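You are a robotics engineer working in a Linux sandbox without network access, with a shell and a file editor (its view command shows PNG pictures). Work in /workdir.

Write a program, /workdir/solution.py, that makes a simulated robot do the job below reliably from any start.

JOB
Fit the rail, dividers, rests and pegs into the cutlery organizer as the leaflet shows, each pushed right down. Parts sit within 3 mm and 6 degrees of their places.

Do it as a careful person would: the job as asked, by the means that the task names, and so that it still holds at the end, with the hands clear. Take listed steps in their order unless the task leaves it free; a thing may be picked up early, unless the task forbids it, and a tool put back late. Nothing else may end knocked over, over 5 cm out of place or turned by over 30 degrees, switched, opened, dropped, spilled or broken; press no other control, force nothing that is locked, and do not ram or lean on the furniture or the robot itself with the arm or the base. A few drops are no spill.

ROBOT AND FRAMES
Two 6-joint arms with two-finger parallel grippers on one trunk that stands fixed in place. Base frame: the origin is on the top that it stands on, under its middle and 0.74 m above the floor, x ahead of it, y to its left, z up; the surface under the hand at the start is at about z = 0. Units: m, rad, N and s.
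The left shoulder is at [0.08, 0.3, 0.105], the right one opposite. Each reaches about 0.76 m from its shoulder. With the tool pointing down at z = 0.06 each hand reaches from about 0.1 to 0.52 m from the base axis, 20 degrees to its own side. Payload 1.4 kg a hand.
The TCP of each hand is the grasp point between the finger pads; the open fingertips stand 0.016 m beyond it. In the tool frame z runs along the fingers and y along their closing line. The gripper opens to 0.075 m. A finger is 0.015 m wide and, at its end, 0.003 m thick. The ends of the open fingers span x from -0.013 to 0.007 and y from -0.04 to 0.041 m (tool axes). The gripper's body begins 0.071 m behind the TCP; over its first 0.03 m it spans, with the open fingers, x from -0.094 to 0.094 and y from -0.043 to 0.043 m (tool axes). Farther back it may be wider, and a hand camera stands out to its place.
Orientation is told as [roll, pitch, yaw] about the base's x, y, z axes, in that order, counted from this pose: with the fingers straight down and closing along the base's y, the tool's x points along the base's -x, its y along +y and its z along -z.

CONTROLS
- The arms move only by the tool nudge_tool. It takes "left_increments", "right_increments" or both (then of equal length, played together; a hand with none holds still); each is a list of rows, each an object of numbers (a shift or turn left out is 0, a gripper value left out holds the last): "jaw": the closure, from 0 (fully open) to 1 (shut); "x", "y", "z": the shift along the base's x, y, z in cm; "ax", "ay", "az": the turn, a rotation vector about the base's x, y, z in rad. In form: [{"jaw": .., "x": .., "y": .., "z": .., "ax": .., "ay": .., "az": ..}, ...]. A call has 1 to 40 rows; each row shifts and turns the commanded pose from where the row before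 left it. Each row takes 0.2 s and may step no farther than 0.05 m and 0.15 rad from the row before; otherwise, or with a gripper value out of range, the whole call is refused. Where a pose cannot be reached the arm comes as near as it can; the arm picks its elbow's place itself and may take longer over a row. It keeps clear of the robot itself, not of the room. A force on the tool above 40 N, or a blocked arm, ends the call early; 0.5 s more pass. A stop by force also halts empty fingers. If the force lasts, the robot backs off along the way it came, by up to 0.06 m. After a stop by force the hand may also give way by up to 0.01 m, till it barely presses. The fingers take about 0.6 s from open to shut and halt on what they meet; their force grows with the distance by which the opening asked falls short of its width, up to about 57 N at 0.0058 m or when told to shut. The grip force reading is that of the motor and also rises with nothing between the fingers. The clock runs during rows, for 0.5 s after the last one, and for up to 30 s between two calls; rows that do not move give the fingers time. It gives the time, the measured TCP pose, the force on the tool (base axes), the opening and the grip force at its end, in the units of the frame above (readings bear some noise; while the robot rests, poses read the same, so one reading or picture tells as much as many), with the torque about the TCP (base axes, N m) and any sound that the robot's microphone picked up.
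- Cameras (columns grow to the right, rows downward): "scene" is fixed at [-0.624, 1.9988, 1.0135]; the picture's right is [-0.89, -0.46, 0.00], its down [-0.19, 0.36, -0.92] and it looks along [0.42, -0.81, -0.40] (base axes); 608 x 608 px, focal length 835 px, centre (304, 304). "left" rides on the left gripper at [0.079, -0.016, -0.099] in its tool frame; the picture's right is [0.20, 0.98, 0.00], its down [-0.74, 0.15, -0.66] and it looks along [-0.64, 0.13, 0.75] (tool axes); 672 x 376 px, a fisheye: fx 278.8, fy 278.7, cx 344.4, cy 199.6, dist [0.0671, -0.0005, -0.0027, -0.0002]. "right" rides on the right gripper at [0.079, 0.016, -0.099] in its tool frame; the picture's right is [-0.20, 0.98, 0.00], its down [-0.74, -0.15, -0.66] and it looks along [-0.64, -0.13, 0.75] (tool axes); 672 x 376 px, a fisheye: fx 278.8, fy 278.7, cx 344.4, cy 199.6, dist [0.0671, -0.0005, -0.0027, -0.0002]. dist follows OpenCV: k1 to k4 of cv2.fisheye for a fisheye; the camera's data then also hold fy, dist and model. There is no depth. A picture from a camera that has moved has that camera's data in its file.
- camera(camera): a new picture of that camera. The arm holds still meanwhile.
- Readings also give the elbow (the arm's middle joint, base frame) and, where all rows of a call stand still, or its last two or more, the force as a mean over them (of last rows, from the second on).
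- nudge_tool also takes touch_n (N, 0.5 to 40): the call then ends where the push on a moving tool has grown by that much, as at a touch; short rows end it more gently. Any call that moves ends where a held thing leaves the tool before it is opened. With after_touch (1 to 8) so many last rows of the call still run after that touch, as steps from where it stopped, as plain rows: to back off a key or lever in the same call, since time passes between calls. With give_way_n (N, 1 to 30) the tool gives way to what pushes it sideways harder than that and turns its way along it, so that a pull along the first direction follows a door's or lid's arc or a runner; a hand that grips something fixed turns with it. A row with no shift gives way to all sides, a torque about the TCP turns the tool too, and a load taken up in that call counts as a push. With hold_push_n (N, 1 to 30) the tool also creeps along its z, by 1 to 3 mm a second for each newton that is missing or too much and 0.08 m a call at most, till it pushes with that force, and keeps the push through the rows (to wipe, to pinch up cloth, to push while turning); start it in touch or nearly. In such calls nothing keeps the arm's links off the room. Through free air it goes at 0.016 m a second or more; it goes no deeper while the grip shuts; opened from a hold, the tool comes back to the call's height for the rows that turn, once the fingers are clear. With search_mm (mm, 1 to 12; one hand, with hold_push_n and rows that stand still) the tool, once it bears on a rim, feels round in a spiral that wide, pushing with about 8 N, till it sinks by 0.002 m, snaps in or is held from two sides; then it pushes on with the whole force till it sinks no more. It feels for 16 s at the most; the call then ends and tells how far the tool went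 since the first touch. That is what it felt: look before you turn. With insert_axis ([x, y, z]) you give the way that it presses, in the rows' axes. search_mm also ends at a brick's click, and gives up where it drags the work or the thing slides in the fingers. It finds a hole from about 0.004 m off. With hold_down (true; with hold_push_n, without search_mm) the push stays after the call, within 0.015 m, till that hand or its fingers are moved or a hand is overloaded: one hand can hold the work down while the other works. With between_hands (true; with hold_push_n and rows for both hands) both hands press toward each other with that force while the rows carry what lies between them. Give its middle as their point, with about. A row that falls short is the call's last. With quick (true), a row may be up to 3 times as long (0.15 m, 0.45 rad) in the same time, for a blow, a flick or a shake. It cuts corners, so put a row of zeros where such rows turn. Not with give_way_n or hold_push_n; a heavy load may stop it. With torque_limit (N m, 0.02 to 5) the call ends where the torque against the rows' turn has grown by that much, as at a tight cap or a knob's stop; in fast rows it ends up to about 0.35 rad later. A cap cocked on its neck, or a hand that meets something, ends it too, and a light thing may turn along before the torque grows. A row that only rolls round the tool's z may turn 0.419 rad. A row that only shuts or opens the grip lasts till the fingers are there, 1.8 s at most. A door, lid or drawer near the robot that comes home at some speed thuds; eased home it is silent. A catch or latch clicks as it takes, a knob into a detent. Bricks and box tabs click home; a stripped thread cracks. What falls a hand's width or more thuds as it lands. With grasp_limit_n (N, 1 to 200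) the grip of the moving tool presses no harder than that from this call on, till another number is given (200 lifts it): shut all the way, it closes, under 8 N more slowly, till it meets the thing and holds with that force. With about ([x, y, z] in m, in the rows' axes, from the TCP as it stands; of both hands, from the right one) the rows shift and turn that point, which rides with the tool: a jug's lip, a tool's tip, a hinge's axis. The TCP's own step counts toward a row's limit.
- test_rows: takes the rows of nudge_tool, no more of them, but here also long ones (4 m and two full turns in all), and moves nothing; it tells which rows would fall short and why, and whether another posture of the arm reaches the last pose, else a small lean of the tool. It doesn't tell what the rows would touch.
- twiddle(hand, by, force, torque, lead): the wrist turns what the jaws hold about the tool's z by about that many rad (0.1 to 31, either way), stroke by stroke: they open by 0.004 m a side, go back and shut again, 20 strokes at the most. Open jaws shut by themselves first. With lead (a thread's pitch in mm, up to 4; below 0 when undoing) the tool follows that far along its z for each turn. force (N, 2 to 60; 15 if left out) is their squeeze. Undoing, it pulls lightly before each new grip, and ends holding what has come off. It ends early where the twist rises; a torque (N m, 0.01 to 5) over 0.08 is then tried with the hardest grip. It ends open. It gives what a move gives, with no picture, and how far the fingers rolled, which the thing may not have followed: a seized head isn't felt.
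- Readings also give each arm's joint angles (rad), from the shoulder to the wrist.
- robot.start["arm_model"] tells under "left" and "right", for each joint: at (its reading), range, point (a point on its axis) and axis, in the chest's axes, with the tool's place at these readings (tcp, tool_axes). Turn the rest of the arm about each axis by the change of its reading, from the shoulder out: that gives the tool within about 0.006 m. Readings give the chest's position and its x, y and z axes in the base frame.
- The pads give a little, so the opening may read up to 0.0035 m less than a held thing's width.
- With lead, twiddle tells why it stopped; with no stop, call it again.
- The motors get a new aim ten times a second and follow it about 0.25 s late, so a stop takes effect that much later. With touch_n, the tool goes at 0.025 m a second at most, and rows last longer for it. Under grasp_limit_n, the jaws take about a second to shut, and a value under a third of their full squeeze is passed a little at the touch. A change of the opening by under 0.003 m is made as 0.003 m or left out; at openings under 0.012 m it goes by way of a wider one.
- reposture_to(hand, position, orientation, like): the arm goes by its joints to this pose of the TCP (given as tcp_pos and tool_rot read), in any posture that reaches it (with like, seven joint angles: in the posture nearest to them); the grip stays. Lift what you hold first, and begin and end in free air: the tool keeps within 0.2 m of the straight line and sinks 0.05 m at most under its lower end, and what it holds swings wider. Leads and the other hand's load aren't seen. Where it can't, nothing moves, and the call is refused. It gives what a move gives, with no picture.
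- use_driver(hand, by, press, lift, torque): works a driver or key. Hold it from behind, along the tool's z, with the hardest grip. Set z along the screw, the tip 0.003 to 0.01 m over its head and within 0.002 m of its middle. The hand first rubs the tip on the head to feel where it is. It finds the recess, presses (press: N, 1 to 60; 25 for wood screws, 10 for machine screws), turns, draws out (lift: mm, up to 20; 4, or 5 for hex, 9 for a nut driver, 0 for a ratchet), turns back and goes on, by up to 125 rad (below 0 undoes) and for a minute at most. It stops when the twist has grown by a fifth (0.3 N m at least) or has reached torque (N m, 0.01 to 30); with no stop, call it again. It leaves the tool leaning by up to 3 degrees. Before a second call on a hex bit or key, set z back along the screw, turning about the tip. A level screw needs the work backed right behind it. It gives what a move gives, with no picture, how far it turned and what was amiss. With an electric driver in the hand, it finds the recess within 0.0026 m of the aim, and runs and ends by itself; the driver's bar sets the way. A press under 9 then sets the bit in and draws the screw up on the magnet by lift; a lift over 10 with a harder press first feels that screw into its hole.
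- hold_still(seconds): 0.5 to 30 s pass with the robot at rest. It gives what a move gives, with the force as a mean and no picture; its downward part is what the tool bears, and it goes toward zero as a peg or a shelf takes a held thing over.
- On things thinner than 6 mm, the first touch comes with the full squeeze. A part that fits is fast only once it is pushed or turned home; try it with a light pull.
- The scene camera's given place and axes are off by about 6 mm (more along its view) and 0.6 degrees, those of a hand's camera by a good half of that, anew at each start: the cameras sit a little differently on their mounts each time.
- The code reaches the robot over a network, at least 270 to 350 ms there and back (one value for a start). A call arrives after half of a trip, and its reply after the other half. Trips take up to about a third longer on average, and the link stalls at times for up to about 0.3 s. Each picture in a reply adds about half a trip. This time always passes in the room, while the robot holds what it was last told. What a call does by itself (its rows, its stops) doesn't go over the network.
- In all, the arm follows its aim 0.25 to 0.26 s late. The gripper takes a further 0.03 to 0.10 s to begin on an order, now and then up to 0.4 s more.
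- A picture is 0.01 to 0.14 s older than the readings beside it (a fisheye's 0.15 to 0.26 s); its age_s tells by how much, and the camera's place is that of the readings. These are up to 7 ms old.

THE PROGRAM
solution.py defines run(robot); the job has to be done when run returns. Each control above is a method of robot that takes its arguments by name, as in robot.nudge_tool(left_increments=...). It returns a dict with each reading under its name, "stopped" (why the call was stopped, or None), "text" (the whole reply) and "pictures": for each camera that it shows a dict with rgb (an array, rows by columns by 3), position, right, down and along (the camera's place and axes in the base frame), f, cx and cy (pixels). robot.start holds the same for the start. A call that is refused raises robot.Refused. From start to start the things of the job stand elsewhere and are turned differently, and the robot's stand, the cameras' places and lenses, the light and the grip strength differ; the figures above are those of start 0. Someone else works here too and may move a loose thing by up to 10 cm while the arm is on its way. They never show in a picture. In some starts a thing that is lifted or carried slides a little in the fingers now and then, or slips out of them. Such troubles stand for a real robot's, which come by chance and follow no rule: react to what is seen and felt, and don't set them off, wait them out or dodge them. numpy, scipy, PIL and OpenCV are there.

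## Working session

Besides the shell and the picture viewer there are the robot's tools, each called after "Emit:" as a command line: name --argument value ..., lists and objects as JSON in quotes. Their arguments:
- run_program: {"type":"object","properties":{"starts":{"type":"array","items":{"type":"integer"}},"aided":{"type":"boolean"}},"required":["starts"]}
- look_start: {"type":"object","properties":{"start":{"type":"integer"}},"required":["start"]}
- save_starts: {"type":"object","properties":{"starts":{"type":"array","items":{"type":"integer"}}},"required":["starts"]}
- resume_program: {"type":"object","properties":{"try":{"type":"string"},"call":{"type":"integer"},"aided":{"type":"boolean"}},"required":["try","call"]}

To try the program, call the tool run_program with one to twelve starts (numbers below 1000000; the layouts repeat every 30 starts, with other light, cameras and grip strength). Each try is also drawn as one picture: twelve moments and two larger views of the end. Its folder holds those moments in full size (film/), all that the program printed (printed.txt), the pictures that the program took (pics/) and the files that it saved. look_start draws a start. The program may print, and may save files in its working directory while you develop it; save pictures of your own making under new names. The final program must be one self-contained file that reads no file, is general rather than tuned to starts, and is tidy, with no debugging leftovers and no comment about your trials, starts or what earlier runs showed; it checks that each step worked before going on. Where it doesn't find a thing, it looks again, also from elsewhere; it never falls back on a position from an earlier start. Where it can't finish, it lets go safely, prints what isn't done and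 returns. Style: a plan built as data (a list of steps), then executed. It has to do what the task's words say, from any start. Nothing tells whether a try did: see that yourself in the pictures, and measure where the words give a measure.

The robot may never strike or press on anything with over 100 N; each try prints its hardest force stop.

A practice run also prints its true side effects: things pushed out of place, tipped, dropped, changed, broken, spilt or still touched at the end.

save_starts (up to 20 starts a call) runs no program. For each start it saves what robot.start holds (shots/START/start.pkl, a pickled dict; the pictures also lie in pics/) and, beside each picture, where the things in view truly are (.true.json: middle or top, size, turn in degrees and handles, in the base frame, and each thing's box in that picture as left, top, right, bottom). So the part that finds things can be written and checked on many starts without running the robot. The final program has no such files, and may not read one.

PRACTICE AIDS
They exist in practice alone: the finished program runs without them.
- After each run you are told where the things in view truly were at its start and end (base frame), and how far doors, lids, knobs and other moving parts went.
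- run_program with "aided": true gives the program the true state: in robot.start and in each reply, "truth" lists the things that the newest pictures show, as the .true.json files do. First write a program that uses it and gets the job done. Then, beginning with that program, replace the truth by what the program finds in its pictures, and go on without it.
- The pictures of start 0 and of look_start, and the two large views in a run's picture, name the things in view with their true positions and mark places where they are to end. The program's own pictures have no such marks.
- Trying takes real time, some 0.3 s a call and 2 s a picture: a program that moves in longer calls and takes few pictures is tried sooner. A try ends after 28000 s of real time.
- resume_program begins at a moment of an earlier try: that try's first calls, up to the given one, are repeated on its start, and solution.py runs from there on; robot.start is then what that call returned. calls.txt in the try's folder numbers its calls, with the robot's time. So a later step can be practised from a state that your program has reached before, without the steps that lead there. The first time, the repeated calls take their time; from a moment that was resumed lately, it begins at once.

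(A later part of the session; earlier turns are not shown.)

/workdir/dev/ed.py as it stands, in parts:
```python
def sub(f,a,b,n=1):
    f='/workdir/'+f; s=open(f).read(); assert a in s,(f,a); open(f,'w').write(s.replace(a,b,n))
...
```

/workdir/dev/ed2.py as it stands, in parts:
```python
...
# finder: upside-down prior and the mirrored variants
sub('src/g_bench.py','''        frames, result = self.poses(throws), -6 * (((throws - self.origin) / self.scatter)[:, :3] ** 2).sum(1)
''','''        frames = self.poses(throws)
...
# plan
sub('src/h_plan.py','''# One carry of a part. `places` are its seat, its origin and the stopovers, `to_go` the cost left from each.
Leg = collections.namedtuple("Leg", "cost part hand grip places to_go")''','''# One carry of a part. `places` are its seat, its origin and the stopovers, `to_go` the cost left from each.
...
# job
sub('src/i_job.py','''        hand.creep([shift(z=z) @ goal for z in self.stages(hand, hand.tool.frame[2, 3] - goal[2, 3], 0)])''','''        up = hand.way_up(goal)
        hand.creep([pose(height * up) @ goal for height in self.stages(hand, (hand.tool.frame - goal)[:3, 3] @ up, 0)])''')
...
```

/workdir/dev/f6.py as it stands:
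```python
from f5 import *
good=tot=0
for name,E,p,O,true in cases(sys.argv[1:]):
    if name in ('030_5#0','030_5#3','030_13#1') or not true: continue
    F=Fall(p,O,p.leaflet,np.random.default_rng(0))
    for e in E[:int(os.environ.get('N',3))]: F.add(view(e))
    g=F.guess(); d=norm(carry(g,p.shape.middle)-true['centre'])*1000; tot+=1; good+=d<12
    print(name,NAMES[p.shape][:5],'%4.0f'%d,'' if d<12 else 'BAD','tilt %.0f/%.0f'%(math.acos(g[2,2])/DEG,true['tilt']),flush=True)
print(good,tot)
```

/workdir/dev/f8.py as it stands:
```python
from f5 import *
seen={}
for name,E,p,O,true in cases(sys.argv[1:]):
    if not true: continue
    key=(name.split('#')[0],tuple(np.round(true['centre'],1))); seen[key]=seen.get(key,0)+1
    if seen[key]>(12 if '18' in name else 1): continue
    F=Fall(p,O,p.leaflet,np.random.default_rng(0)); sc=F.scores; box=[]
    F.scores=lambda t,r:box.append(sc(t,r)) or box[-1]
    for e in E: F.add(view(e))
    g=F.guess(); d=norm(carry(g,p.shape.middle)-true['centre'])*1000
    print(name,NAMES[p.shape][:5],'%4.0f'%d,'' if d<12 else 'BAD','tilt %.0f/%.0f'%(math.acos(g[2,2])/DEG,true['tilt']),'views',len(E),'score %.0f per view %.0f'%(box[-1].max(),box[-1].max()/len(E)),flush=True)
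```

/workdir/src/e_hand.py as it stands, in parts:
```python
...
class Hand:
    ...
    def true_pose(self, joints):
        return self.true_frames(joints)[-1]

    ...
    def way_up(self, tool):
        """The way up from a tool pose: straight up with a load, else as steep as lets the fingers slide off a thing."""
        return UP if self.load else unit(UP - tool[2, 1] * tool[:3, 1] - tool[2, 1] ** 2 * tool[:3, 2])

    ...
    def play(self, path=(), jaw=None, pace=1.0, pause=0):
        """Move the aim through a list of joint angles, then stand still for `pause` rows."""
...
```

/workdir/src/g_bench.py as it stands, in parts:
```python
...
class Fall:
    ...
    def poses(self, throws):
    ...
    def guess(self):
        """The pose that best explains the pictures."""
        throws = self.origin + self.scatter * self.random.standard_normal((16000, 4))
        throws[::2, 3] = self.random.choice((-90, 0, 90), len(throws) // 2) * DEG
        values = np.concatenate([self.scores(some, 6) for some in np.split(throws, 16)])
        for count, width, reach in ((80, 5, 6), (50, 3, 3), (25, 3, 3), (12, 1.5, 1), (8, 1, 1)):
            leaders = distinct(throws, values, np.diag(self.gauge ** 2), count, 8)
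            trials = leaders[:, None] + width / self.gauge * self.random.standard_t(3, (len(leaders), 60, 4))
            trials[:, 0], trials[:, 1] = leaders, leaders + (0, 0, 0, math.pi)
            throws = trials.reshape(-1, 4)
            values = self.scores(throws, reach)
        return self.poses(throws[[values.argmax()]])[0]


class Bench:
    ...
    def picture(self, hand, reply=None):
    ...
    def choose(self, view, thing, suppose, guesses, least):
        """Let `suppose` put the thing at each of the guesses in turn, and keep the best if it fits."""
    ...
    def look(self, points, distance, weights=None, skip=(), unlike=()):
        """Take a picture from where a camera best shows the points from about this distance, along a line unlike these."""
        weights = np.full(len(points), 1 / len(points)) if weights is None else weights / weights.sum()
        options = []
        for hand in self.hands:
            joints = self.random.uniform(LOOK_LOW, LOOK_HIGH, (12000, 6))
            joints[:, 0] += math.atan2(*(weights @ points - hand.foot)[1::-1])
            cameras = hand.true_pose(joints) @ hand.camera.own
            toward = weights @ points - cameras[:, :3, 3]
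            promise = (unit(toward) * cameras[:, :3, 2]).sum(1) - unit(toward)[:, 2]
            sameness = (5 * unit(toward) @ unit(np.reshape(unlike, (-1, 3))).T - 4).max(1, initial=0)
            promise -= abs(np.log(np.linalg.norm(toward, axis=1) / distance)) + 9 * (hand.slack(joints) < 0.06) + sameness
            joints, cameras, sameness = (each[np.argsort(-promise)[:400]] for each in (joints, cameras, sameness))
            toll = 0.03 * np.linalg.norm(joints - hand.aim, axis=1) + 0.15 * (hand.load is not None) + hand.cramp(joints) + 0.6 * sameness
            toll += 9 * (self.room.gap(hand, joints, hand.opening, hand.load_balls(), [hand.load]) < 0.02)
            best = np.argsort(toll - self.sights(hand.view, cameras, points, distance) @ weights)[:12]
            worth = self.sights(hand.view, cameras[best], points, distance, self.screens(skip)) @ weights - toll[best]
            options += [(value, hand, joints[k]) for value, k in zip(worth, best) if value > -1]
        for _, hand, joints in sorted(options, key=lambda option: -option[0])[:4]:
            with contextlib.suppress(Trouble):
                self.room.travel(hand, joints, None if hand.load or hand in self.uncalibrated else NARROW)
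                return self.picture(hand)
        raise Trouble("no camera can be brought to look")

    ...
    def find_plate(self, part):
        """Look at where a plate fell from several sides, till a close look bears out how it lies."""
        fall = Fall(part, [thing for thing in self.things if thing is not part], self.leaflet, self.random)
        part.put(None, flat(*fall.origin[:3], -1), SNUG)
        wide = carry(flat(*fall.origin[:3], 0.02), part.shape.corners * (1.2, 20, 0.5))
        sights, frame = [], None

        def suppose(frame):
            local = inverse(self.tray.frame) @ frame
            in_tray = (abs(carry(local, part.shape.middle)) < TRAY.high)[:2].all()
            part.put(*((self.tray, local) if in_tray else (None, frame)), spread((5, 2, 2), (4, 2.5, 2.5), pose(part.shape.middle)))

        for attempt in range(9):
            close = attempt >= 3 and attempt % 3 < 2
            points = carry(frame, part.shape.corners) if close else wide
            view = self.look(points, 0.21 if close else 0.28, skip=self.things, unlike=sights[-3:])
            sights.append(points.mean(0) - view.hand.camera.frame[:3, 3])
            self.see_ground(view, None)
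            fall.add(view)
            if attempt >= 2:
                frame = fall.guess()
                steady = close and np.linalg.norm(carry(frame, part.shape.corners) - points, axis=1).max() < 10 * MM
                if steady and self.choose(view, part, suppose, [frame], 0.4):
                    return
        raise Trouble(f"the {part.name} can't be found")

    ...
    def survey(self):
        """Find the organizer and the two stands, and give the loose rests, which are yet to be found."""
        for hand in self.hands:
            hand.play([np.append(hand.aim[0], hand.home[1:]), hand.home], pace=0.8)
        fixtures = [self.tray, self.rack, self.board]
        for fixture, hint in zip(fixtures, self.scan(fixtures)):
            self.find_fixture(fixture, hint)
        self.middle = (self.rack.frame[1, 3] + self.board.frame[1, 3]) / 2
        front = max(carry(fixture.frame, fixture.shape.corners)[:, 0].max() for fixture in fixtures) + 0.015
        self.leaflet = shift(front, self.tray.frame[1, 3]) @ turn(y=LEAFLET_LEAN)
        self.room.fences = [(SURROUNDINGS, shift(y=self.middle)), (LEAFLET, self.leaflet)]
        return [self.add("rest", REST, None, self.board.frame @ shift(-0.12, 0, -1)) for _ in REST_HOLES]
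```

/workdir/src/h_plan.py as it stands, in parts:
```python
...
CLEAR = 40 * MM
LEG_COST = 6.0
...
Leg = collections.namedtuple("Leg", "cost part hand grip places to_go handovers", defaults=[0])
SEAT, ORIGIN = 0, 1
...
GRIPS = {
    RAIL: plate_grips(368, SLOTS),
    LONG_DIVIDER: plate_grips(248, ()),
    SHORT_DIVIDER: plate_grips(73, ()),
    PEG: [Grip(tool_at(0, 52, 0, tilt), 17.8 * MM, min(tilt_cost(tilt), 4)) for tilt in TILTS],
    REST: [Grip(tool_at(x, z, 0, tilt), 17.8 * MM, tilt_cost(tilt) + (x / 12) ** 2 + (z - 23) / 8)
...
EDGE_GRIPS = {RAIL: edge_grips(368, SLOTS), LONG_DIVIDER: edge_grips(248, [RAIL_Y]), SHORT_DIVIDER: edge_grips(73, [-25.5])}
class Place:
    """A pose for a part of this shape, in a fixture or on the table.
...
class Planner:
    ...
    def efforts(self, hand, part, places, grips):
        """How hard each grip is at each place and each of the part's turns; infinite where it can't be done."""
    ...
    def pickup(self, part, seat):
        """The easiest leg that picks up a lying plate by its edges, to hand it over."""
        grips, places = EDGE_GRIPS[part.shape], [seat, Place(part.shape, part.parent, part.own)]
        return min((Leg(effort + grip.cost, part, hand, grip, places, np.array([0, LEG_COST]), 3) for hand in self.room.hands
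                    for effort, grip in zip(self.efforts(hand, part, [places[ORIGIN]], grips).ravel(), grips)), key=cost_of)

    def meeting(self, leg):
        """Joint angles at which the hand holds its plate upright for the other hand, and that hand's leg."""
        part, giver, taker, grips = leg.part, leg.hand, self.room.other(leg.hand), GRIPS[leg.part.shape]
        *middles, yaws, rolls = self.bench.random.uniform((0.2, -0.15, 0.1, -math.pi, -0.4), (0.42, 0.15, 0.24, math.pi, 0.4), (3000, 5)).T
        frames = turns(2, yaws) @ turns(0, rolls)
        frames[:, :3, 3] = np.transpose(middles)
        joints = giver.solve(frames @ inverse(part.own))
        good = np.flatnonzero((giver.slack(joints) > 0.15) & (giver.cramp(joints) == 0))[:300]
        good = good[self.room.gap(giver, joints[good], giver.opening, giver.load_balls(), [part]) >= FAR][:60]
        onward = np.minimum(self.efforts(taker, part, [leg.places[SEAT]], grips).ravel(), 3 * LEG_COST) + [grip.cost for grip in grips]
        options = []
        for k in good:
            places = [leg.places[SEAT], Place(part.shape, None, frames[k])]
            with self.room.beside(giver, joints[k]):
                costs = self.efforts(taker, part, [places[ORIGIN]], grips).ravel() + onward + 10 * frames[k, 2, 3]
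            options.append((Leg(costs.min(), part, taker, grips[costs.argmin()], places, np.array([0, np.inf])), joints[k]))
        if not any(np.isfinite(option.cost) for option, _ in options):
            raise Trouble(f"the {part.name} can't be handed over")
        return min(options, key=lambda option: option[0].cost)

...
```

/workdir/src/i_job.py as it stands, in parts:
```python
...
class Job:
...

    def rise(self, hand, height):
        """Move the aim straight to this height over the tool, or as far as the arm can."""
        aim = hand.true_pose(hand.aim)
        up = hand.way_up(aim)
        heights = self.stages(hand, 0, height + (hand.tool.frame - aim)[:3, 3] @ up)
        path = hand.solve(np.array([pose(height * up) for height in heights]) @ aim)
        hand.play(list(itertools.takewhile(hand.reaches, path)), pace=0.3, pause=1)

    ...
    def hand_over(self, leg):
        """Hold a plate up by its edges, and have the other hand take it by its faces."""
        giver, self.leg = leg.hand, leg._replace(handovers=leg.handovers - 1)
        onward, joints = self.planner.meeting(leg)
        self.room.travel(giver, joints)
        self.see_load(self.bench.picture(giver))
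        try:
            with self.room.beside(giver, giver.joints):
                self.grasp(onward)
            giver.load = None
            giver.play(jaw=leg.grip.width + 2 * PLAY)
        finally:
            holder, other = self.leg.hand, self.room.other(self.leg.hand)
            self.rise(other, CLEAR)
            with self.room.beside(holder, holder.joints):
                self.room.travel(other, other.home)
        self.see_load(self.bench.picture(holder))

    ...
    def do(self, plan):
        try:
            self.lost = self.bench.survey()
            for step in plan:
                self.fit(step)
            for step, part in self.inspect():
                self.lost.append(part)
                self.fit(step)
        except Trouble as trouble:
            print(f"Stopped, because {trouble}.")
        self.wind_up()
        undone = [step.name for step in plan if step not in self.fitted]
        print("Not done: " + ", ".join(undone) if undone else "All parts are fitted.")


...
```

```bash
cd /workdir && cat src/c_vision.py src/d_belief.py
```

```text
# ---------------------------------------------------------------- pictures

TONES = ("wood", "cherry", "walnut", "dark")
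PLAIN = 50  # a thing with fewer edge points in a picture than this is as good as hidden
FINGER_TIP = np.array([(7, 0, 16), (7, 2.8, 16), (-5, 0, 16), (-5, 2.8, 16), (-19, 0, 2), (-19, 2, 2),
                       (7, 0, -12), (7, 7.3, -12), (-28, 0, -12), (-28, 3, -12)]) * MM
FINGER_ROOT = np.array([(7, 0, -12), (7, 7.3, -12), (-28, 0, -12), (-28, 3, -12), (7, 24, -50), (7, 0, -50),
                        (7, 25, -66), (7, 0, -66), (-75, 0, -66), (-75, 10, -66)]) * MM
PALM = np.array([(x, y, z) for x in (7, -90) for y in (-48, 48) for z in (-66, -100)]) * MM

# Weights on log red, green, blue and 1: one tells cherry from its surroundings, three tell walnut from wood, table and cherry.
CHERRY = np.array([2.3, -2.6, 0.5, 0])
WALNUT = np.array([(1.48, -2.91, 1.26, 0.014), (1.84, -2.85, 0.88, -0.21), (0.31, -2.86, 1.99, 0.58)])


class Picture:
    """One camera picture, with the channels and the edge search that the fits need."""

    def __init__(self, data):
        self.rgb = np.asarray(data["rgb"]).astype(np.float32)
        self.size = np.array(self.rgb.shape[1::-1])
        self.focal = np.array([data["f"], data.get("fy", data["f"])])
        self.centre = np.array([data["cx"], data["cy"]])
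        self.dist = data.get("dist")
        self.given = pose(data["position"], np.stack([data["right"], data["down"], data["along"]], 1))
        self.blind = cv2.dilate((cv2.blur(self.rgb.max(2), (5, 5)) < 6).astype(np.uint8), np.ones((9, 9), np.uint8))
        self._slopes = {}

    def _bend(self, angle):
        if self.dist is None:
            return np.tan(np.minimum(angle, 1.4))
        square, k = np.minimum(angle, 1.6) ** 2, self.dist
        return angle * (1 + square * (k[0] + square * (k[1] + square * (k[2] + square * k[3]))))

    def project(self, points):
        radius = np.maximum(np.hypot(points[..., 0], points[..., 1]), 1e-12)
        scale = self._bend(np.arctan2(radius, points[..., 2])) / radius
        return points[..., :2] * scale[..., None] * self.focal + self.centre

    def rays(self, pixels):
        offset = (np.asarray(pixels) - self.centre) / self.focal
        radius = np.maximum(np.linalg.norm(offset, axis=-1), 1e-12)
        table = np.linspace(0, 1.4, 700)
        angle = np.interp(radius, self._bend(table), table)
        return np.concatenate([offset * (np.sin(angle) / radius)[..., None], np.cos(angle)[..., None]], -1)

    def cover_gripper(self, mount, opening):
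        """Mark the pixels that the hand itself fills; `mount` is the camera's pose in the tool frame."""
        pieces = [(piece + (0, opening / 2, 0)) * (1, side, 1) for piece in (FINGER_TIP, FINGER_ROOT) for side in (-1, 1)]
        mask = np.zeros_like(self.blind)
        for piece in pieces + [PALM]:
            for a, b, c in itertools.combinations(carry(inverse(mount), piece), 3):
                sides = np.linspace([a, b, c], [b, c, a], 5, axis=1).reshape(-1, 3)
                cv2.fillPoly(mask, [np.rint(self.project(sides)).astype(np.int32)], 1)
        self.blind |= cv2.dilate(mask, cv2.getStructuringElement(cv2.MORPH_ELLIPSE, (7, 7)))
        self._slopes.clear()

    def open_at(self, pixels):
        inside = ((pixels > 3) & (pixels < self.size - 4)).all(-1)
        column, row = np.where(inside[..., None], pixels, 0).round().astype(int).T
        return inside & (self.blind[row, column] == 0).T

    def levels(self):
        """Log-scale pictures, one below the other, in which each of the TONES is bright."""
        logs = np.dstack([np.log((self.rgb + 8) / 64), np.ones_like(self.blind)])
        return np.vstack([np.log(np.maximum(self.rgb @ (1, 0, -0.3), 0) + 15), logs @ CHERRY, (logs @ WALNUT.T).min(2),
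                          -np.log(self.rgb.max(2) + 15)]).astype(np.float32)

    def layer(self, tone):
        return np.split(self.levels, len(TONES))[TONES.index(tone)]

    def slopes(self, blur):
        """Direction of the levels' slope at each pixel, with a length near 1 at clear edges."""
        if blur not in self._slopes:
            known = np.tile(1 - self.blind.astype(np.float32), (len(TONES), 1))
            smooth = cv2.GaussianBlur(self.levels * known, (0, 0), blur) / (cv2.GaussianBlur(known, (0, 0), blur) + 1e-4)
            across, down = (cv2.Sobel(smooth, -1, k, 1 - k) * known * (0.3 * blur) for k in (1, 0))
            length = np.sqrt(across ** 2 + down ** 2 + 0.12 ** 2)
            self._slopes[blur] = cv2.merge([across / length, down / length])
        return self._slopes[blur]

    def find_edges(self, pixels, normals, signed, layer, reach):
        """For each point, the offset along its normal to the likeliest edge, and how clear that is (0 to 1)."""
        step = 0.25 if reach < 3 else 0.5
        offsets = np.arange(-reach - 1.5, reach + 1.6, step, dtype=np.float32)
        line = pixels[:, None].astype(np.float32) + offsets[:, None] * normals[:, None].astype(np.float32)
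        along = (normals[:, None, ::-1] * (1, -1)).astype(np.float32)
        colour = sum(cv2.remap(self.rgb, line + k * along, None, cv2.INTER_CUBIC) for k in (-1.2, 0, 1.2)) / 3
        level = cv2.remap(self.levels, line + layer[:, None], None, cv2.INTER_LINEAR)
        span = round(1.5 / step)
        change = np.linalg.norm(colour[:, span:] - colour[:, :-span], axis=2)
        contrast = change / (np.linalg.norm(colour[:, span:] + colour[:, :-span], axis=2) / 2 + 40)
        wrong_way = signed[:, None] & (level[:, span:] - level[:, :-span] < -0.02)
        offsets = (offsets[span:] + offsets[:-span])[1:-1] / 2
        before, peak, after = change[:, :-2], change[:, 1:-1], change[:, 2:]
        clear = np.clip((contrast[:, 1:-1] - 0.025) / 0.06, 0, 1) * (peak >= before) * (peak > after)
        clear *= np.where(wrong_way[:, 1:-1], 0.15, 1) * np.sqrt(peak / (peak.max(1, keepdims=True) + 1e-6))
        best = np.arange(len(pixels)), (clear * np.exp(-0.5 * (offsets / (0.7 * reach)) ** 2)).argmax(1)
        vertex = 0.5 * (before - after)[best] / np.minimum((before - 2 * peak + after)[best], -1e-6)
        return offsets[best[1]] + step * np.clip(vertex, -1, 1), clear[best]


class Fit:
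    """A model's pose in the camera's frame, how well the picture bears it out, and how sharp it is."""

    def __init__(self, frame, support=0.0, count=0, information=np.zeros((6, 6)), cost=0.0):
        self.frame, self.support, self.count, self.information, self.cost = frame, support, count, information, cost

    @property
    def merit(self):
        return self.support * self.count / (self.count + 15) - 0.004 * self.cost

    @property
    def sure(self):
        return self.support > 0.85 and self.cost < 12

    def beats(self, other):
        return self.count > PLAIN and self.merit > max(other.merit + 0.025 + 5.5 / self.count, 0.48)


class Contour:
    """The visible edge points of a model at one pose, spaced evenly in the picture.

    A model is a list of (shape, pose in the model's frame). `screens` are the other solids
    that may hide it, as (shape, pose in the camera's frame).
    """

    def __init__(self, picture, model, frame, up, screens, limit):
        self.picture = picture
        pieces = []
        for shape, local in model:
            back = inverse(frame @ local)
            places, steps, bright = shape.outline(back[:3, 3], back[:3, :3] @ up)
            pieces.append((carry(local, places), steps @ local[:3, :3].T, bright @ local[:3, :3].T,
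                           np.full(len(places), TONES.index(shape.tone))))
        places, steps, bright, tones = map(np.concatenate, zip(*pieces))
        points = carry(frame, places)
        pixels = picture.project(points)
        lengths = np.linalg.norm(picture.project(points + steps @ frame[:3, :3].T) - pixels, axis=1)
        lengths *= picture.open_at(pixels) & (points[:, 2] > 0.02)
        keep = self._thin(lengths, max(1.5, lengths.sum() / (2.5 * limit)))
        for shape, where in [(shape, frame @ local) for shape, local in model] + list(screens):
            back = inverse(where)
            keep = keep[~shape.hides(carry(back, points[keep]), back[:3, 3])]
        keep = keep[self._thin(np.ones(len(keep)), max(1, len(keep) / limit))]
        self.places, self.steps, self.bright = places[keep], steps[keep], bright[keep]
        self.signed = self.bright.any(1)
        self.layer = (tones[keep, None] * (0, picture.size[1])).astype(np.float32)

    @staticmethod
    def _thin(lengths, spacing):
        return np.flatnonzero(np.diff(np.floor(np.cumsum(lengths) / spacing), prepend=0))

    def at(self, frame):
        """Pixels, their normals toward the bright side, and the pixels' change with a twist of the pose."""
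        points = carry(frame, self.places)
        pixels = self.picture.project(points)
        by_shift = np.stack([(self.picture.project(points + 1e-5 * way) - pixels) / 1e-5 for way in np.eye(3)], 2)
        in_picture = by_shift @ frame[:3, :3]
        normals = unit(np.einsum("nij,nj->ni", in_picture, self.steps))[:, ::-1] * (1, -1)
        normals[np.einsum("ni,nij,nj->n", normals, in_picture, self.bright) < 0] *= -1
        return pixels, normals, np.concatenate([np.cross(points[:, None], by_shift), by_shift], 2)


def fit_model(picture, model, guess, doubt, up, screens=(), draws=4000, starts=5):
    """Fit the model near `guess` (covariance `doubt`); all poses and `up` are in the camera's frame."""
    contour = Contour(picture, model, guess, up, screens, 260)
    if len(contour.places) < 12:
        return Fit(guess)
    doubt = doubt + 1e-12 * np.eye(6)
    fits = [refine(picture, model, start, guess, doubt, up, screens, (5, 3, 2), 300)
            for start in rough_poses(picture, contour, guess, doubt, draws, starts)]
    best = max(fits, key=lambda fit: fit.merit)
    return refine(picture, model, best.frame, guess, doubt, up, screens, (2, 1.5, 1.2), 900)


def distinct(trials, values, gauge, count, apart):
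    """The best few trials that lie this far apart, by the given gauge."""
    chosen = []
    while len(chosen) < count and np.isfinite(values.max()):
        chosen.append(trials[values.argmax()])
        gaps = trials - chosen[-1]
        values = np.where(((gaps @ gauge) * gaps).sum(1) > apart ** 2, values, -np.inf)
    return np.array(chosen)


def rough_poses(picture, contour, guess, doubt, draws, starts):
    """Try many poses on the blurred picture and give the best few that differ."""
    pixels, normals, motion = contour.at(guess)
    root = np.linalg.cholesky(doubt)
    motion = (motion @ root).reshape(-1, 6).astype(np.float32)
    gauge = motion.T @ motion / len(pixels)
    random = np.random.default_rng(1)

    def scores(trials, blur):
        moved = (trials.astype(np.float32) @ motion.T).reshape(len(trials), -1, 2) + pixels.astype(np.float32)
        np.clip(moved[..., 1], 0, picture.size[1] - 1, out=moved[..., 1])
        slope = cv2.remap(picture.slopes(blur), moved + contour.layer, None, cv2.INTER_NEAREST)
        across = slope[..., 0] * normals[:, 0].astype(np.float32) + slope[..., 1] * normals[:, 1].astype(np.float32)
        return (across * np.where(contour.signed, abs(across), 0.5 * across)).mean(1) - 0.003 * (trials ** 2).sum(1)

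    if np.trace(gauge) < 2 ** 2:
        return [guess]
    trials = 1.2 * random.standard_normal((draws, 6))
    trials[0] = 0
    leaders = distinct(trials, scores(trials, 3.5 if np.trace(gauge) > 8 ** 2 else 2), gauge, 4 * starts, 4)
    for blur, width in ((3.5, 2.5), (2, 1.5), (2, 1), (1.2, 0.7)):
        near = np.linalg.cholesky(np.linalg.inv(gauge / width ** 2 + 2 * np.eye(6)))
        trials = leaders[:, None] + random.standard_normal((len(leaders), 60, 6)) @ near.T
        trials[:, 0] = leaders
        values = scores(trials.reshape(-1, 6), blur).reshape(len(leaders), -1)
        leaders = trials[np.arange(len(leaders)), values.argmax(1)]
    return [untwist(root @ trial) @ guess for trial in distinct(leaders, values.max(1), gauge, starts, 2.5)]


def refine(picture, model, frame, guess, doubt, up, screens, reaches, limit):
    """Pull the pose onto the nearest edges, by robust least squares.

    A seventh unknown lets all edges lie a little toward their bright side, as bevels and blur make them seem to.
    """
    contour = Contour(picture, model, frame, up, screens, limit)
    if len(contour.places) < 12:
        return Fit(frame)
    prior, bias = np.eye(7), 0.0
    prior[:6, :6] = np.linalg.inv(doubt)
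    for reach in reaches:
        pixels, normals, motion = contour.at(frame)
        rows = np.einsum("ni,nij->nj", normals, motion)
        per_mm = np.linalg.norm(rows[:, 3:], axis=1) * MM
        rows = np.column_stack([rows, contour.signed * np.hypot(0.2, 0.1 * per_mm)])
        offsets, clear = picture.find_edges(pixels + bias * rows[:, 6:] * normals, normals, contour.signed, contour.layer, reach)
        away, step, width = np.append(twist(frame @ inverse(guess)), bias), np.zeros(7), np.hypot(0.3 * reach, 0.2 * per_mm)
        for _ in range(5):
            weights = min(1.4, 140 / len(pixels)) * clear * (width / (width ** 2 + (offsets - rows @ step) ** 2)) ** 2
            information = rows.T @ (rows * weights[:, None])
            step = np.linalg.solve(information + prior, rows.T @ (weights * offsets) - prior @ away)
        frame, bias = untwist(step[:6]) @ frame, bias + step[6]
    closeness = np.exp(-0.5 * (offsets - rows @ step) ** 2 / (0.55 ** 2 + (0.2 * per_mm) ** 2))
    support = np.average(np.minimum(2 * clear, 1) * closeness, weights=np.where(contour.signed, 1, 0.6))
    information -= np.outer(information[6], information[6]) / (information[6, 6] + 1)
    return Fit(frame, support, len(pixels), information[:6, :6], (away + step) @ prior @ (away + step))

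# ---------------------------------------------------------------- what is known

class Belief:
    """One Kalman filter over the pose errors of all nodes: arm joints, cameras and things."""

    def __init__(self):
        self.nodes, self.covariance = [], np.zeros((0, 0))

    def relation(self, viewer, node):
        """The node's pose in the viewer's frame, and how its twist there depends on the errors."""
        back = inverse(viewer.frame)
        return back @ node.frame, adjoint(back) @ (node.jacobian() - viewer.jacobian())

    def save(self):
        return self.covariance.copy(), [dict(vars(node)) for node in self.nodes]

    def restore(self, saved):
        self.covariance, states = saved
        for node, state in zip(self.nodes, states):
            vars(node).update(state)

    def doubt(self, jacobian):
        return jacobian @ self.covariance @ jacobian.T

    def absorb(self, jacobian, doubt, step, information):
        """Take in a fit that moved by `step` from a guess with covariance `doubt`."""
        link = self.covariance @ jacobian.T
        corrections = link @ np.linalg.solve(doubt, step)
        self.covariance -= link @ np.linalg.solve(np.eye(6) + information @ doubt, information) @ link.T
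        self.covariance = (self.covariance + self.covariance.T) / 2
        for node in self.nodes:
            node.error = node.error @ untwist(corrections[node.slots])


class Node:
    """A frame that hangs on a parent frame by a nominal pose and an estimated error."""

    def __init__(self, belief, parent, local, doubt):
        self.belief, self.slots = belief, slice(6 * len(belief.nodes), 6 * len(belief.nodes) + 6)
        belief.nodes.append(self)
        belief.covariance = np.pad(belief.covariance, (0, 6))
        self.put(parent, local, doubt)

    @property
    def own(self):
        return self.local @ self.error

    @property
    def frame(self):
        return self.own if self.parent is None else self.parent.frame @ self.own

    def jacobian(self):
        result = np.zeros((6, len(self.belief.covariance))) if self.parent is None else self.parent.jacobian()
        result[:, self.slots] += adjoint(self.frame)
        return result

    def put(self, parent, local, doubt):
        """Forget what was known of this node and start from a new guess."""
        self.parent, self.local, self.error = parent, local, np.eye(4)
        self.fade(0, doubt)

    def fade(self, kept, doubt):
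        """Let the error drift: keep this share of it, and fill its covariance up toward `doubt`."""
        self.error = untwist(kept * twist(self.error))
        self.belief.covariance[self.slots] *= kept
        self.belief.covariance[:, self.slots] *= kept
        self.blur((1 - kept ** 2) * doubt)

    def blur(self, doubt):
        self.belief.covariance[self.slots, self.slots] += doubt


class Thing(Node):
    """A solid on the table, in a fixture or in a hand."""

    def __init__(self, belief, name, shape, parent, local, doubt):
        super().__init__(belief, parent, local, doubt)
        self.name, self.shape = name, shape

    def balls_in(self, frame):
        return np.hstack([carry(inverse(frame) @ self.frame, self.shape.balls[:, :3]), self.shape.balls[:, 3:]])
```

```bash
cd /workdir && cat dev/trace.py dev/drop.py dev/t_drops.py dev/ed.py; ls runs | tail -30
```

```text
# ---- development trace (not part of the final program)
import pickle, time, traceback
np.set_printoptions(precision=1,suppress=True,linewidth=200)
LOG=[]; MOVES=[]; STATE=dict(bench=None,calls=0,t=0,truth=None)
OUT=open('trace.txt','w')
def say(*a): print('[%d t%.0f p%d]'%(STATE['calls'],STATE['t'],len(LOG)-1),*a,flush=True,file=OUT)
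class Spy:
    def __init__(s,r): s.r=r; s.start=r.start; s.Refused=r.Refused; STATE['truth']=r.start.get('truth')
    def __getattr__(s,n):
        f=getattr(s.r,n)
        def g(**k):
            STATE['calls']+=1; o=f(**k); STATE['t']=o.get('time',STATE['t']); STATE['truth']=o.get('truth',STATE['truth'])
            if o.get('stopped') or 'sound' in o.get('text','') or 'out of reach' in o.get('text',''): say('STOP/SOUND',o.get('stopped'),[l for l in o['text'].split('\n') if not l.startswith(('left_','right_','chest','time'))][:4])
            return o
        return g
def snap(b,h): return dict(mount=h.camera.own,cam=h.camera.frame,things=[(t.name,t.frame) for t in b.things])
_picture=Bench.picture
def picture(s,h,reply=None):
    v=_picture(s,h,reply); STATE['bench']=s
    LOG.append(dict(hand=h.name,jpg=cv2.imencode('.png',v.rgb.astype(np.uint8))[1],data=dict(f=v.focal[0],fy=v.focal[1],cx=v.centre[0],cy=v.centre[1],dist=v.dist,position=v.given[:3,3],right=v.given[:3,0],down=v.given[:3,1],along=v.given[:3,2]),opening=h.opening,joints=h.joints,truth=STATE['truth'],fits=[],call=STATE['calls'],load=s.things.index(h.load) if h.load else None,**snap(s,h)))
    v.entry=LOG[-1]; return v
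Bench.picture=picture
_fit=Bench.fit
def fit(s,v,t,upset=0,lead=np.eye(4)):
    f=_fit(s,v,t,upset,lead); f.view=v; f.guess=s.belief.relation(v.hand.camera,t)[0]
    v.entry['fits'].append(dict(thing=s.things.index(t),guess=f.guess,frame=f.frame,doubt=f.news[1],support=f.support,count=f.count,cost=f.cost,wide=np.ndim(upset)>0,parents=[s.things.index(u.parent) if u.parent in s.things else None for u in s.things],**snap(s,v.hand))); return f
Bench.fit=fit
_accept=Bench.accept
def accept(s,t,f,least):
    ok=_accept(s,t,f,least); d=twist(inverse(f.guess)@f.frame)
    say('   fit %s %.2f n%d c%.0f'%(t.name,f.support,f.count,f.cost),np.r_[d[3:]*1000,np.degrees(d[:3])],'WIDE' if np.ndim(f.upset) else '','' if ok else 'REJECT')
    f.view.entry.update(snap(s,f.view.hand)); return ok
Bench.accept=accept
_play=Hand.play
def play(s,path=(),**k):
    before=s.joints
    try: _play(s,path,**k)
    finally: MOVES.append(dict(hand=s.name,before=before,path=np.array(path),aim=s.aim,joints=s.joints,force=s.force,opening=s.opening,call=STATE['calls'],load=s.load.name if s.load else None))
Hand.play=play
def traced(cls,name,fmt=lambda *a,**k:''):
    f=getattr(cls,name)
    def g(s,*a,**k):
        say(name,fmt(*a,**k))
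        try: return f(s,*a,**k)
        except Trouble as e: say('TROUBLE in',name,e); raise
    setattr(cls,name,g)
traced(Bench,'find_fixture',lambda t,h:'%s %s'%(t.name,h[:2,3]*1000)); traced(Bench,'find_part',lambda t:'%s %s'%(t.name,t.frame[:3,3]*1000)); traced(Bench,'examine',lambda t,n:n*1000)
_fp=Bench.footprint
def fp(s,v,t):
    r=_fp(s,v,t); say('   footprint %s %.2f'%(t.name,r[0]),r[1][:2,3]*1000,'%.0f'%(yaw_of(r[1])/DEG)); return r
Bench.footprint=fp
def off(h,place): return (misfit(h.load,place.frame)@place.frame[:3,:3]*1000).ravel()
traced(Job,'fit',lambda st:'=========== '+st.name)
traced(Job,'pick',lambda l:'%s %s cost %.1f at %s tool %s tilt %.2f'%(l.part.name,l.hand.name,l.cost,l.part.frame[:3,3]*1000,l.grip.tool[:3,3]*1000,math.acos(-l.grip.tool[2,2])))
traced(Job,'insert',lambda h,p:'%s %s'%(p.fixture.name if p.fixture else None,p.frame[:3,3]*1000))
def after(cls,name,fmt):
    f=getattr(cls,name)
    def g(s,*a,**k):
        r=f(s,*a,**k); say(name,fmt(s,r,*a,**k)); return r
    setattr(cls,name,g)
after(Job,'watch',lambda s,r,h,p:'%s F%s w%.1f'%(off(h,p),h.force,h.opening*1000))
after(Job,'thread',lambda s,r,h,p,se,g,b:'gate %.0f try %s read %s F%s lag %.0f %s'%(g*1000,se.offset*1000,off(h,p),h.force,h.lag()[1]*1000,'met %s %s'%(r[0].ravel()*1000,r[1]) if r else 'free'))
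_feel=Bench.feel_load
def feel(h,e): say('FEEL %.1f'%(e*1000)); _feel(h,e)
Bench.feel_load=staticmethod(feel); traced(Bench,'find_load')
traced(Search,'jammed',lambda o,e:'JAM')
after(Job,'pick',lambda s,r,l:'done, slid %s w%.1f'%(twist(l.part.own@l.grip.tool)*[57,57,57,1000,1000,1000],l.hand.opening*1000))
after(Planner,'destination',lambda s,r,l:'%s %s'%(r.fixture.name if r.fixture else None,r.frame[:3,3]*1000))
after(Bench,'examine',lambda s,r,t,p:'-> %s %s %s tilt %.0f'%(r,t.parent and t.parent.name,t.frame[:3,3]*1000,math.acos(min(1,t.frame[2,2]))/DEG))
after(Job,'inspect',lambda s,r:[a.name for a,b in r]); traced(Job,'inspect'); traced(Job,'put'); traced(Bench,'find',lambda t,p:t.name); traced(Job,'back_off'); traced(Planner,'plan')
_back=Job.back_off
def back(s):
    STATE['troubles']=STATE.get('troubles',0)+1
    if STATE['troubles']>LIMIT: raise RuntimeError('development limit')
    _back(s)
Job.back_off=back; LIMIT=10
def dump():
    pickle.dump(LOG,open('log.pkl','wb')); pickle.dump(MOVES,open('moves.pkl','wb'))
    for t in STATE['bench'].things: say('END',t.name,(carry(t.frame,(t.shape.low+t.shape.high)/2)*1000),'yaw %.1f tilt %.1f'%(yaw_of(t.frame)/DEG,math.acos(min(1,t.frame[2,2]))/DEG))
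    print('cpu %.0f'%time.process_time(),'pictures',len(LOG),'troubles',STATE.get('troubles',1)-1,'jams',open('trace.txt').read().count('JAM'))
_run=run
NAMES={RAIL:'cross rail',LONG_DIVIDER:'long divider',SHORT_DIVIDER:'short divider',PEG:'dish peg',REST:'cutlery rest'}
def judge(robot):
    T=robot.camera(camera='scene').get('truth')
    if not T: return
    T=T+[u for e in LOG[-3:] for u in e['truth']]
    pickle.dump(T,open('end.pkl','wb'))
    t=[t for t in T if t['name']=='cutlery organizer'][0]; F=inverse(flat(*t['centre'][:2],t['yaw']*DEG)); bad=[]; worst=[0,0]
    for st in PLAN:
        C=[(norm(carry(F,u['centre'])[:2]*1000-(st.x,st.y)),u) for u in T if u['name']==NAMES[st.shape]]
        if not C: bad.append(st.name+'?'); continue
        d,u=min(C,key=lambda c:c[0]); a=0 if st.shape is PEG else abs((u['yaw']-t['yaw']-st.yaw+90)%180-90); z=u['centre'][2]*1000-{PEG:43,REST:25}.get(st.shape,37)
        if d>3 or a>5 or abs(z)>1.5: bad.append('%s(%.0f,%.0f,%.0f)'%(st.name,d,a,z))
        else: worst=np.maximum(worst,(d,a))
    print('JUDGE','OK' if not bad else 'BAD '+' '.join(bad[:4])+' n%d'%len(bad),worst)
def run(robot):
    try:
        try: _run(Spy(robot))
        finally: judge(robot)
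    except Exception as e: say(traceback.format_exc()); print('CRASH',repr(e))
    finally: dump()

# ---- development: deliberate drops
import zlib
DROP=dict(armed=False,rng=None)
_play2=Hand.play
def play2(s,path=(),**k):
    if DROP['armed'] and s.load is not None and k.get('pause')==2 and len(path)>5:
        DROP['armed']=False; n=int(DROP['rng'].uniform(0.15,1.0)**0.7*len(path)); n=max(3,min(n,len(path)))
        _nudge=s.nudge
        def nudge(rows,**o):
            rows[-1]['jaw']=1-(s.opening+0.008)/FULL_OPENING; return _nudge(rows,**o)
        if n>40: _play2(s,path[:n-30]); path=path[n-30:]; n=30
        s.nudge=nudge
        try: _play2(s,path[:n])
        except Trouble: pass
        finally: del s.nudge
        _play2(s,jaw=0,pause=4); s.reset_aim(); say('DROPPED',s.load.name,'row',n,len(path),s.load.frame[:3,3]*1000,'tilt %.0f'%(math.acos(s.load.frame[2,2])/DEG)); raise Trouble('dropped')
    return _play2(s,path,**k)
Hand.play=play2
def seed(robot): DROP['rng']=np.random.default_rng(zlib.crc32(np.asarray(robot.start['pictures']['left']['rgb']).tobytes()))
def report(b,part):
    m=carry(part.frame,part.shape.middle); T=[t for t in STATE['truth'] if t['name']==NAMES[part.shape]]
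    t=min(T,key=lambda t:norm(t['centre']-m)) if T else None
    return '%s %s yaw %.0f tilt %.0f | true %s'%(part.name,m*1000,yaw_of(part.frame)/DEG,math.acos(np.clip(part.frame[2,2],-1,1))/DEG,t and (np.array(t['centre'])*1000,t['yaw'],t['tilt']))
_fpl=Bench.find_plate
def fpl(s,part):
    first=len(LOG); last=part.frame; FALLS.append(dict(part=s.things.index(part),last=last,first=first)); say('find_plate')
    try: _fpl(s,part); say('find_plate ->',report(s,part)); print('found',len(LOG)-first,report(s,part))
    except Trouble as e: print('not found',part.name); raise
    finally: FALLS[-1]['end']=len(LOG); pickle.dump(FALLS,open('falls.pkl','wb'))
FALLS=[]; Bench.find_plate=fpl

_fitj=Job.fit
def fitj(s,step):
    DROP['armed']=step in DROP['steps']; _fitj(s,step); print('done',step.name,STATE['calls']) if step in DROP['steps'] else None
Job.fit=fitj
traced(Job,'hand_over',lambda l:'%s %s'%(l.part.name,l.hand.name)); traced(Job,'grasp',lambda l:'%s %s tool %s'%(l.part.name,l.hand.name,l.grip.tool[:3,3]*1000))
after(Planner,'meeting',lambda s,r,l:'cost %.0f at %s'%(r[0].cost,r[0].places[1].frame[:3,3]*1000))
after(Job,'hand_over',lambda s,r,l:print('handed over') or 'done')
PLAN=PLAN[:6]; LIMIT=22
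_run3=run
def run(robot):
    seed(robot); DROP['steps']=[PLAN[k] for k in DROP['rng'].choice(6,3,replace=False)]; _run3(robot)
def sub(f,a,b,n=1):
    f='/workdir/'+f; s=open(f).read(); assert a in s,(f,a); open(f,'w').write(s.replace(a,b,n))
def span(f,a,b,new):
    f='/workdir/'+f; s=open(f).read(); i=s.index(a); j=s.index(b,i+1) if b else len(s); open(f,'w').write(s[:i]+new+s[j:])
028_start66
028_start67
029_start1
029_start57
029_start65
029_start66
029_start68
029_start69
029_start70
029_start71
029_start72
029_start73
029_start74
029_start75
030_start13
030_start14
030_start3
030_start5
030_start6
030_start7
030_start8
030_start9
031_start16
031_start18
031_start19
031_start20
031_start21
031_start23
031_start24
031_start28
```

```bash
cd /workdir/dev && cat > /tmp/e1.py <<'EOF'
from ed import *
# the search for a dropped plate must be borne out by the pictures as a whole
sub('src/g_bench.py','''        """The pose that best explains the pictures."""''','''        """The pose that best explains the pictures, and its score for each picture."""''')
sub('src/g_bench.py','''        return self.poses(throws[[values.argmax()]])[0]''','''        return self.poses(throws[[values.argmax()]])[0], values.max() / len(self.witnesses)''')
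sub('src/g_bench.py','''                frame = fall.guess()
''','''                frame, score = fall.guess()
''')
sub('src/g_bench.py','''                if steady and self.choose(view, part, suppose, [frame], 0.4):''','''                if steady and score > 22 and self.choose(view, part, suppose, [frame], 0.4):''')
sub('src/g_bench.py','''            hand.play([np.append(hand.aim[0], hand.home[1:]), hand.home], pace=0.8)
''','''            with contextlib.suppress(Trouble):
                hand.play([np.append(hand.aim[0], hand.home[1:]), hand.home], pace=0.8)
''')
# hand-overs by the faces too
sub('src/h_plan.py','''        """The easiest leg that picks up a lying plate by its edges, to hand it over."""
        grips, places = EDGE_GRIPS[part.shape], [seat, Place(part.shape, part.parent, part.own)]''','''        """The easiest leg that picks up a plate, however it lies, to hand it over."""
        grips, places = GRIPS[part.shape] + EDGE_GRIPS[part.shape], [seat, Place(part.shape, part.parent, part.own)]''')
sub('src/h_plan.py','''        """Joint angles at which the hand holds its plate upright for the other hand, and that hand's leg."""''','''        """The other hand's leg, and the joint angles at which this hand holds its plate upright for it."""''')
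sub('src/h_plan.py','''        onward = np.minimum(self.efforts(taker, part, [leg.places[SEAT]], grips).ravel(), 3 * LEG_COST) + [grip.cost for grip in grips]
''','''        seating = self.efforts(taker, part, [leg.places[SEAT]], grips).ravel()
        onward = np.minimum(seating, 3 * LEG_COST) + [grip.cost for grip in grips]
''')
sub('src/h_plan.py','''            options.append((Leg(costs.min(), part, taker, grips[costs.argmin()], places, np.array([0, np.inf])), joints[k]))
''','''            best = costs.argmin()
            options.append((Leg(costs[best], part, taker, grips[best], places, np.array([0, np.inf]), 2 * np.isinf(seating[best])), joints[k]))
''')
sub('src/i_job.py','''    def rise(self, hand, height):
        """Move the aim straight to this height over the tool, or as far as the arm can."""
        aim = hand.true_pose(hand.aim)
        up = hand.way_up(aim)
''','''    def rise(self, hand, height, backward=False):
        """Move the aim straight to this height over the tool, or behind it, or as far as the arm can."""
        aim = hand.true_pose(hand.aim)
        up = -aim[:3, 2] if backward else hand.way_up(aim)
''')
sub('src/i_job.py','''            self.rise(other, CLEAR)
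''','''            self.rise(other, CLEAR, backward=True)
''')
sub('src/i_job.py','''        """Hold a plate up by its edges, and have the other hand take it by its faces."""''','''        """Hold a plate upright, and have the other hand take it by its faces."""''')
sub('src/i_job.py','''        except Trouble as trouble:
            print(''','''        except (Trouble, np.linalg.LinAlgError) as trouble:
            print(''')
EOF
PYTHONPATH=. python3 /tmp/e1.py && cat p2.py | head -60; grep -E "=====|TROUBLE|STOP|DROPPED|hand_over|meeting|destination|find_plate|pick " ../runs/031_start24/trace.txt | cut -c1-200 | head -50
```

```text
from p1 import *
rng=np.random.default_rng(1)
for s in sys.argv[1:]:
    job,T=setup(int(s)); b=job.bench; P=job.planner; R=b.room
    for st in (PLAN[0],PLAN[1],PLAN[4],PLAN[5]):
        p=[t for t in b.things if t.shape is st.shape][0]; home=(p.parent,p.local)
        att=shift(z=2.9*MM)@turn(x=rng.choice((-1,1))*90*DEG)@shift(z=-22*MM); spots=P.table_spots(p,att)
        if not spots: continue
        p.put(None,spots[rng.integers(len(spots))].local,SNUG)
        for h in b.hands: h.aim=h.home
        try:
            t0=time.time(); leg=P.plan([p],job.seat(st)); t1=time.time(); txt='%s at %s: %s cost %.0f x%.0f (%.0fs)'%(p.name,np.round(p.frame[:2,3],2),leg.hand.name,leg.cost,leg.grip.tool[0,3]*1000,t1-t0)
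            g=leg.hand; g.aim=g.solve(shift(z=0.04)@p.frame@leg.grip.tool); g.opening=0.044; p.put(g.tool,inverse(leg.grip.tool),SNUG); g.load=p
            on,j=P.meeting(leg); F=on.places[1].frame; txt+=' | meet cost %.0f at %s yaw %.0f roll %.0f x%.0f slack %.2f (%.0fs)'%(on.cost,np.round(F[:3,3],2),yaw_of(F)/DEG,math.acos(F[2,2])/DEG,on.grip.tool[0,3]*1000,g.slack(j),time.time()-t1)
            r=R.route(g,j,0.044,0.024); txt+=' route %s'%(r and len(r)); g.load=None; p.put(None,F,SNUG)
            with R.beside(g,j):
                goal=F@on.grip.tool; r=R.route(on.hand,on.hand.solve(pose(0.05*on.hand.way_up(goal))@goal),0.02,0.024); txt+=' %s gap %.0f'%(r and len(r),1000*R.gap(on.hand,on.hand.solve(goal),0.02,skip=[p]))
        except Trouble as e: txt=str(e)+' %s yaw %.0f'%(p.frame[:3,3],yaw_of(p.frame)/DEG)
        for h in b.hands: h.load=None
        p.put(*home,SNUG); print(s,txt,flush=True)
[19 t81 p8] fit =========== cross rail
[48 t186 p20] pick rail left cost 8.1 at [344.  680.6   6. ] tool [-27.   0.  35.] tilt 0.35
[56 t210 p23] pick done, slid [-0.2  0.3  0.  -2.  -0.  -1.9] w5.4
[56 t210 p23] destination organizer [386.5 317.8  15.3]
[58 t219 p23] DROPPED rail row 21 23 [382.5 319.3 118.2] tilt 5
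[58 t219 p23] TROUBLE in put dropped
[62 t228 p24] find_plate
[70 t255 p28] find_plate -> rail [401.  319.7  63.3] yaw -87 tilt 92 | true (array([411., 319.,  62.]), -88.0, 90)
[70 t255 p28] pick rail left cost 0.7 at [379.  318.6  63.9] tool [ 45. -14.  22.] tilt 1.57
[79 t283 p31] pick done, slid [-0.2 -0.2  0.1  0.2 -0.1  1.2] w42.9
[79 t283 p31] hand_over rail left
[79 t283 p31] meeting cost 22 at [ 212.6 -138.7  130.6]
[92 t322 p35] hand_over done
[92 t322 p35] destination None [ 300. -188.    0.]
[109 t365 p38] TROUBLE in plan the rail can't be brought to its seat with any grip
[109 t365 p38] find_plate
[117 t388 p42] find_plate -> rail [ 300.4 -187.3   21.4] yaw -180 tilt 0 | true (array([ 304., -184.,   22.]), 179.0, 0)
[117 t388 p42] TROUBLE in plan the rail can't be brought to its seat with any grip
[117 t388 p42] find_plate
[126 t427 p46] find_plate -> rail [ 301.3 -187.4   21.9] yaw -180 tilt 0 | true (array([ 304., -184.,   22.]), 179.0, 0)
[126 t427 p46] TROUBLE in plan the rail can't be brought to its seat with any grip
[126 t427 p46] find_plate
[134 t456 p50] find_plate -> rail [ 301.2 -187.1   22.4] yaw -180 tilt 0 | true (array([ 304., -184.,   22.]), 179.0, 0)
[134 t456 p50] TROUBLE in plan the rail can't be brought to its seat with any grip
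[134 t456 p50] find_plate
[144 t502 p54] find_plate -> rail [ 300.8 -186.4   22.1] yaw -180 tilt 0 | true (array([ 304., -184.,   22.]), 179.0, 0)
[144 t502 p54] TROUBLE in plan the rail can't be brought to its seat with any grip
[144 t502 p54] find_plate
[152 t529 p58] find_plate -> rail [ 300.7 -187.    22.5] yaw -180 tilt 0 | true (array([ 304., -184.,   22.]), 179.0, 0)
[152 t529 p58] TROUBLE in plan the rail can't be brought to its seat with any grip
[152 t529 p58] find_plate
[161 t563 p62] find_plate -> rail [ 301.1 -187.2   21.9] yaw 180 tilt 0 | true (array([ 304., -184.,   22.]), 179.0, 0)
[161 t563 p62] TROUBLE in plan the rail can't be brought to its seat with any grip
[161 t563 p62] find_plate
[170 t598 p66] find_plate -> rail [ 300.9 -186.7   23. ] yaw -180 tilt 1 | true (array([ 304., -184.,   22.]), 179.0, 0)
[170 t598 p66] TROUBLE in plan the rail can't be brought to its seat with any grip
[170 t598 p66] find_plate
[178 t623 p70] find_plate -> rail [ 302.  -187.3   21.3] yaw -180 tilt 0 | true (array([ 304., -184.,   22.]), 179.0, 0)
[178 t623 p70] TROUBLE in plan the rail can't be brought to its seat with any grip
[178 t623 p70] find_plate
[186 t653 p74] find_plate -> rail [ 301.9 -188.2   20.7] yaw -180 tilt 0 | true (array([ 304., -184.,   22.]), 179.0, 0)
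[186 t653 p74] TROUBLE in plan the rail can't be brought to its seat with any grip
[186 t653 p74] find_plate
[194 t678 p78] find_plate -> rail [ 300.6 -186.3   22.3] yaw -180 tilt 0 | true (array([ 304., -184.,   22.]), 179.0, 0)
[194 t678 p78] TROUBLE in fit cross rail: it takes too many moves
```

```bash
cd /workdir && sed -i 's/F\.guess()/F.guess()[0]/' dev/f5.py dev/f6.py dev/f8.py; dev/mk.sh "dev/trace.py dev/drop.py dev/t_drops.py"
```

```text
2329 solution.py
```

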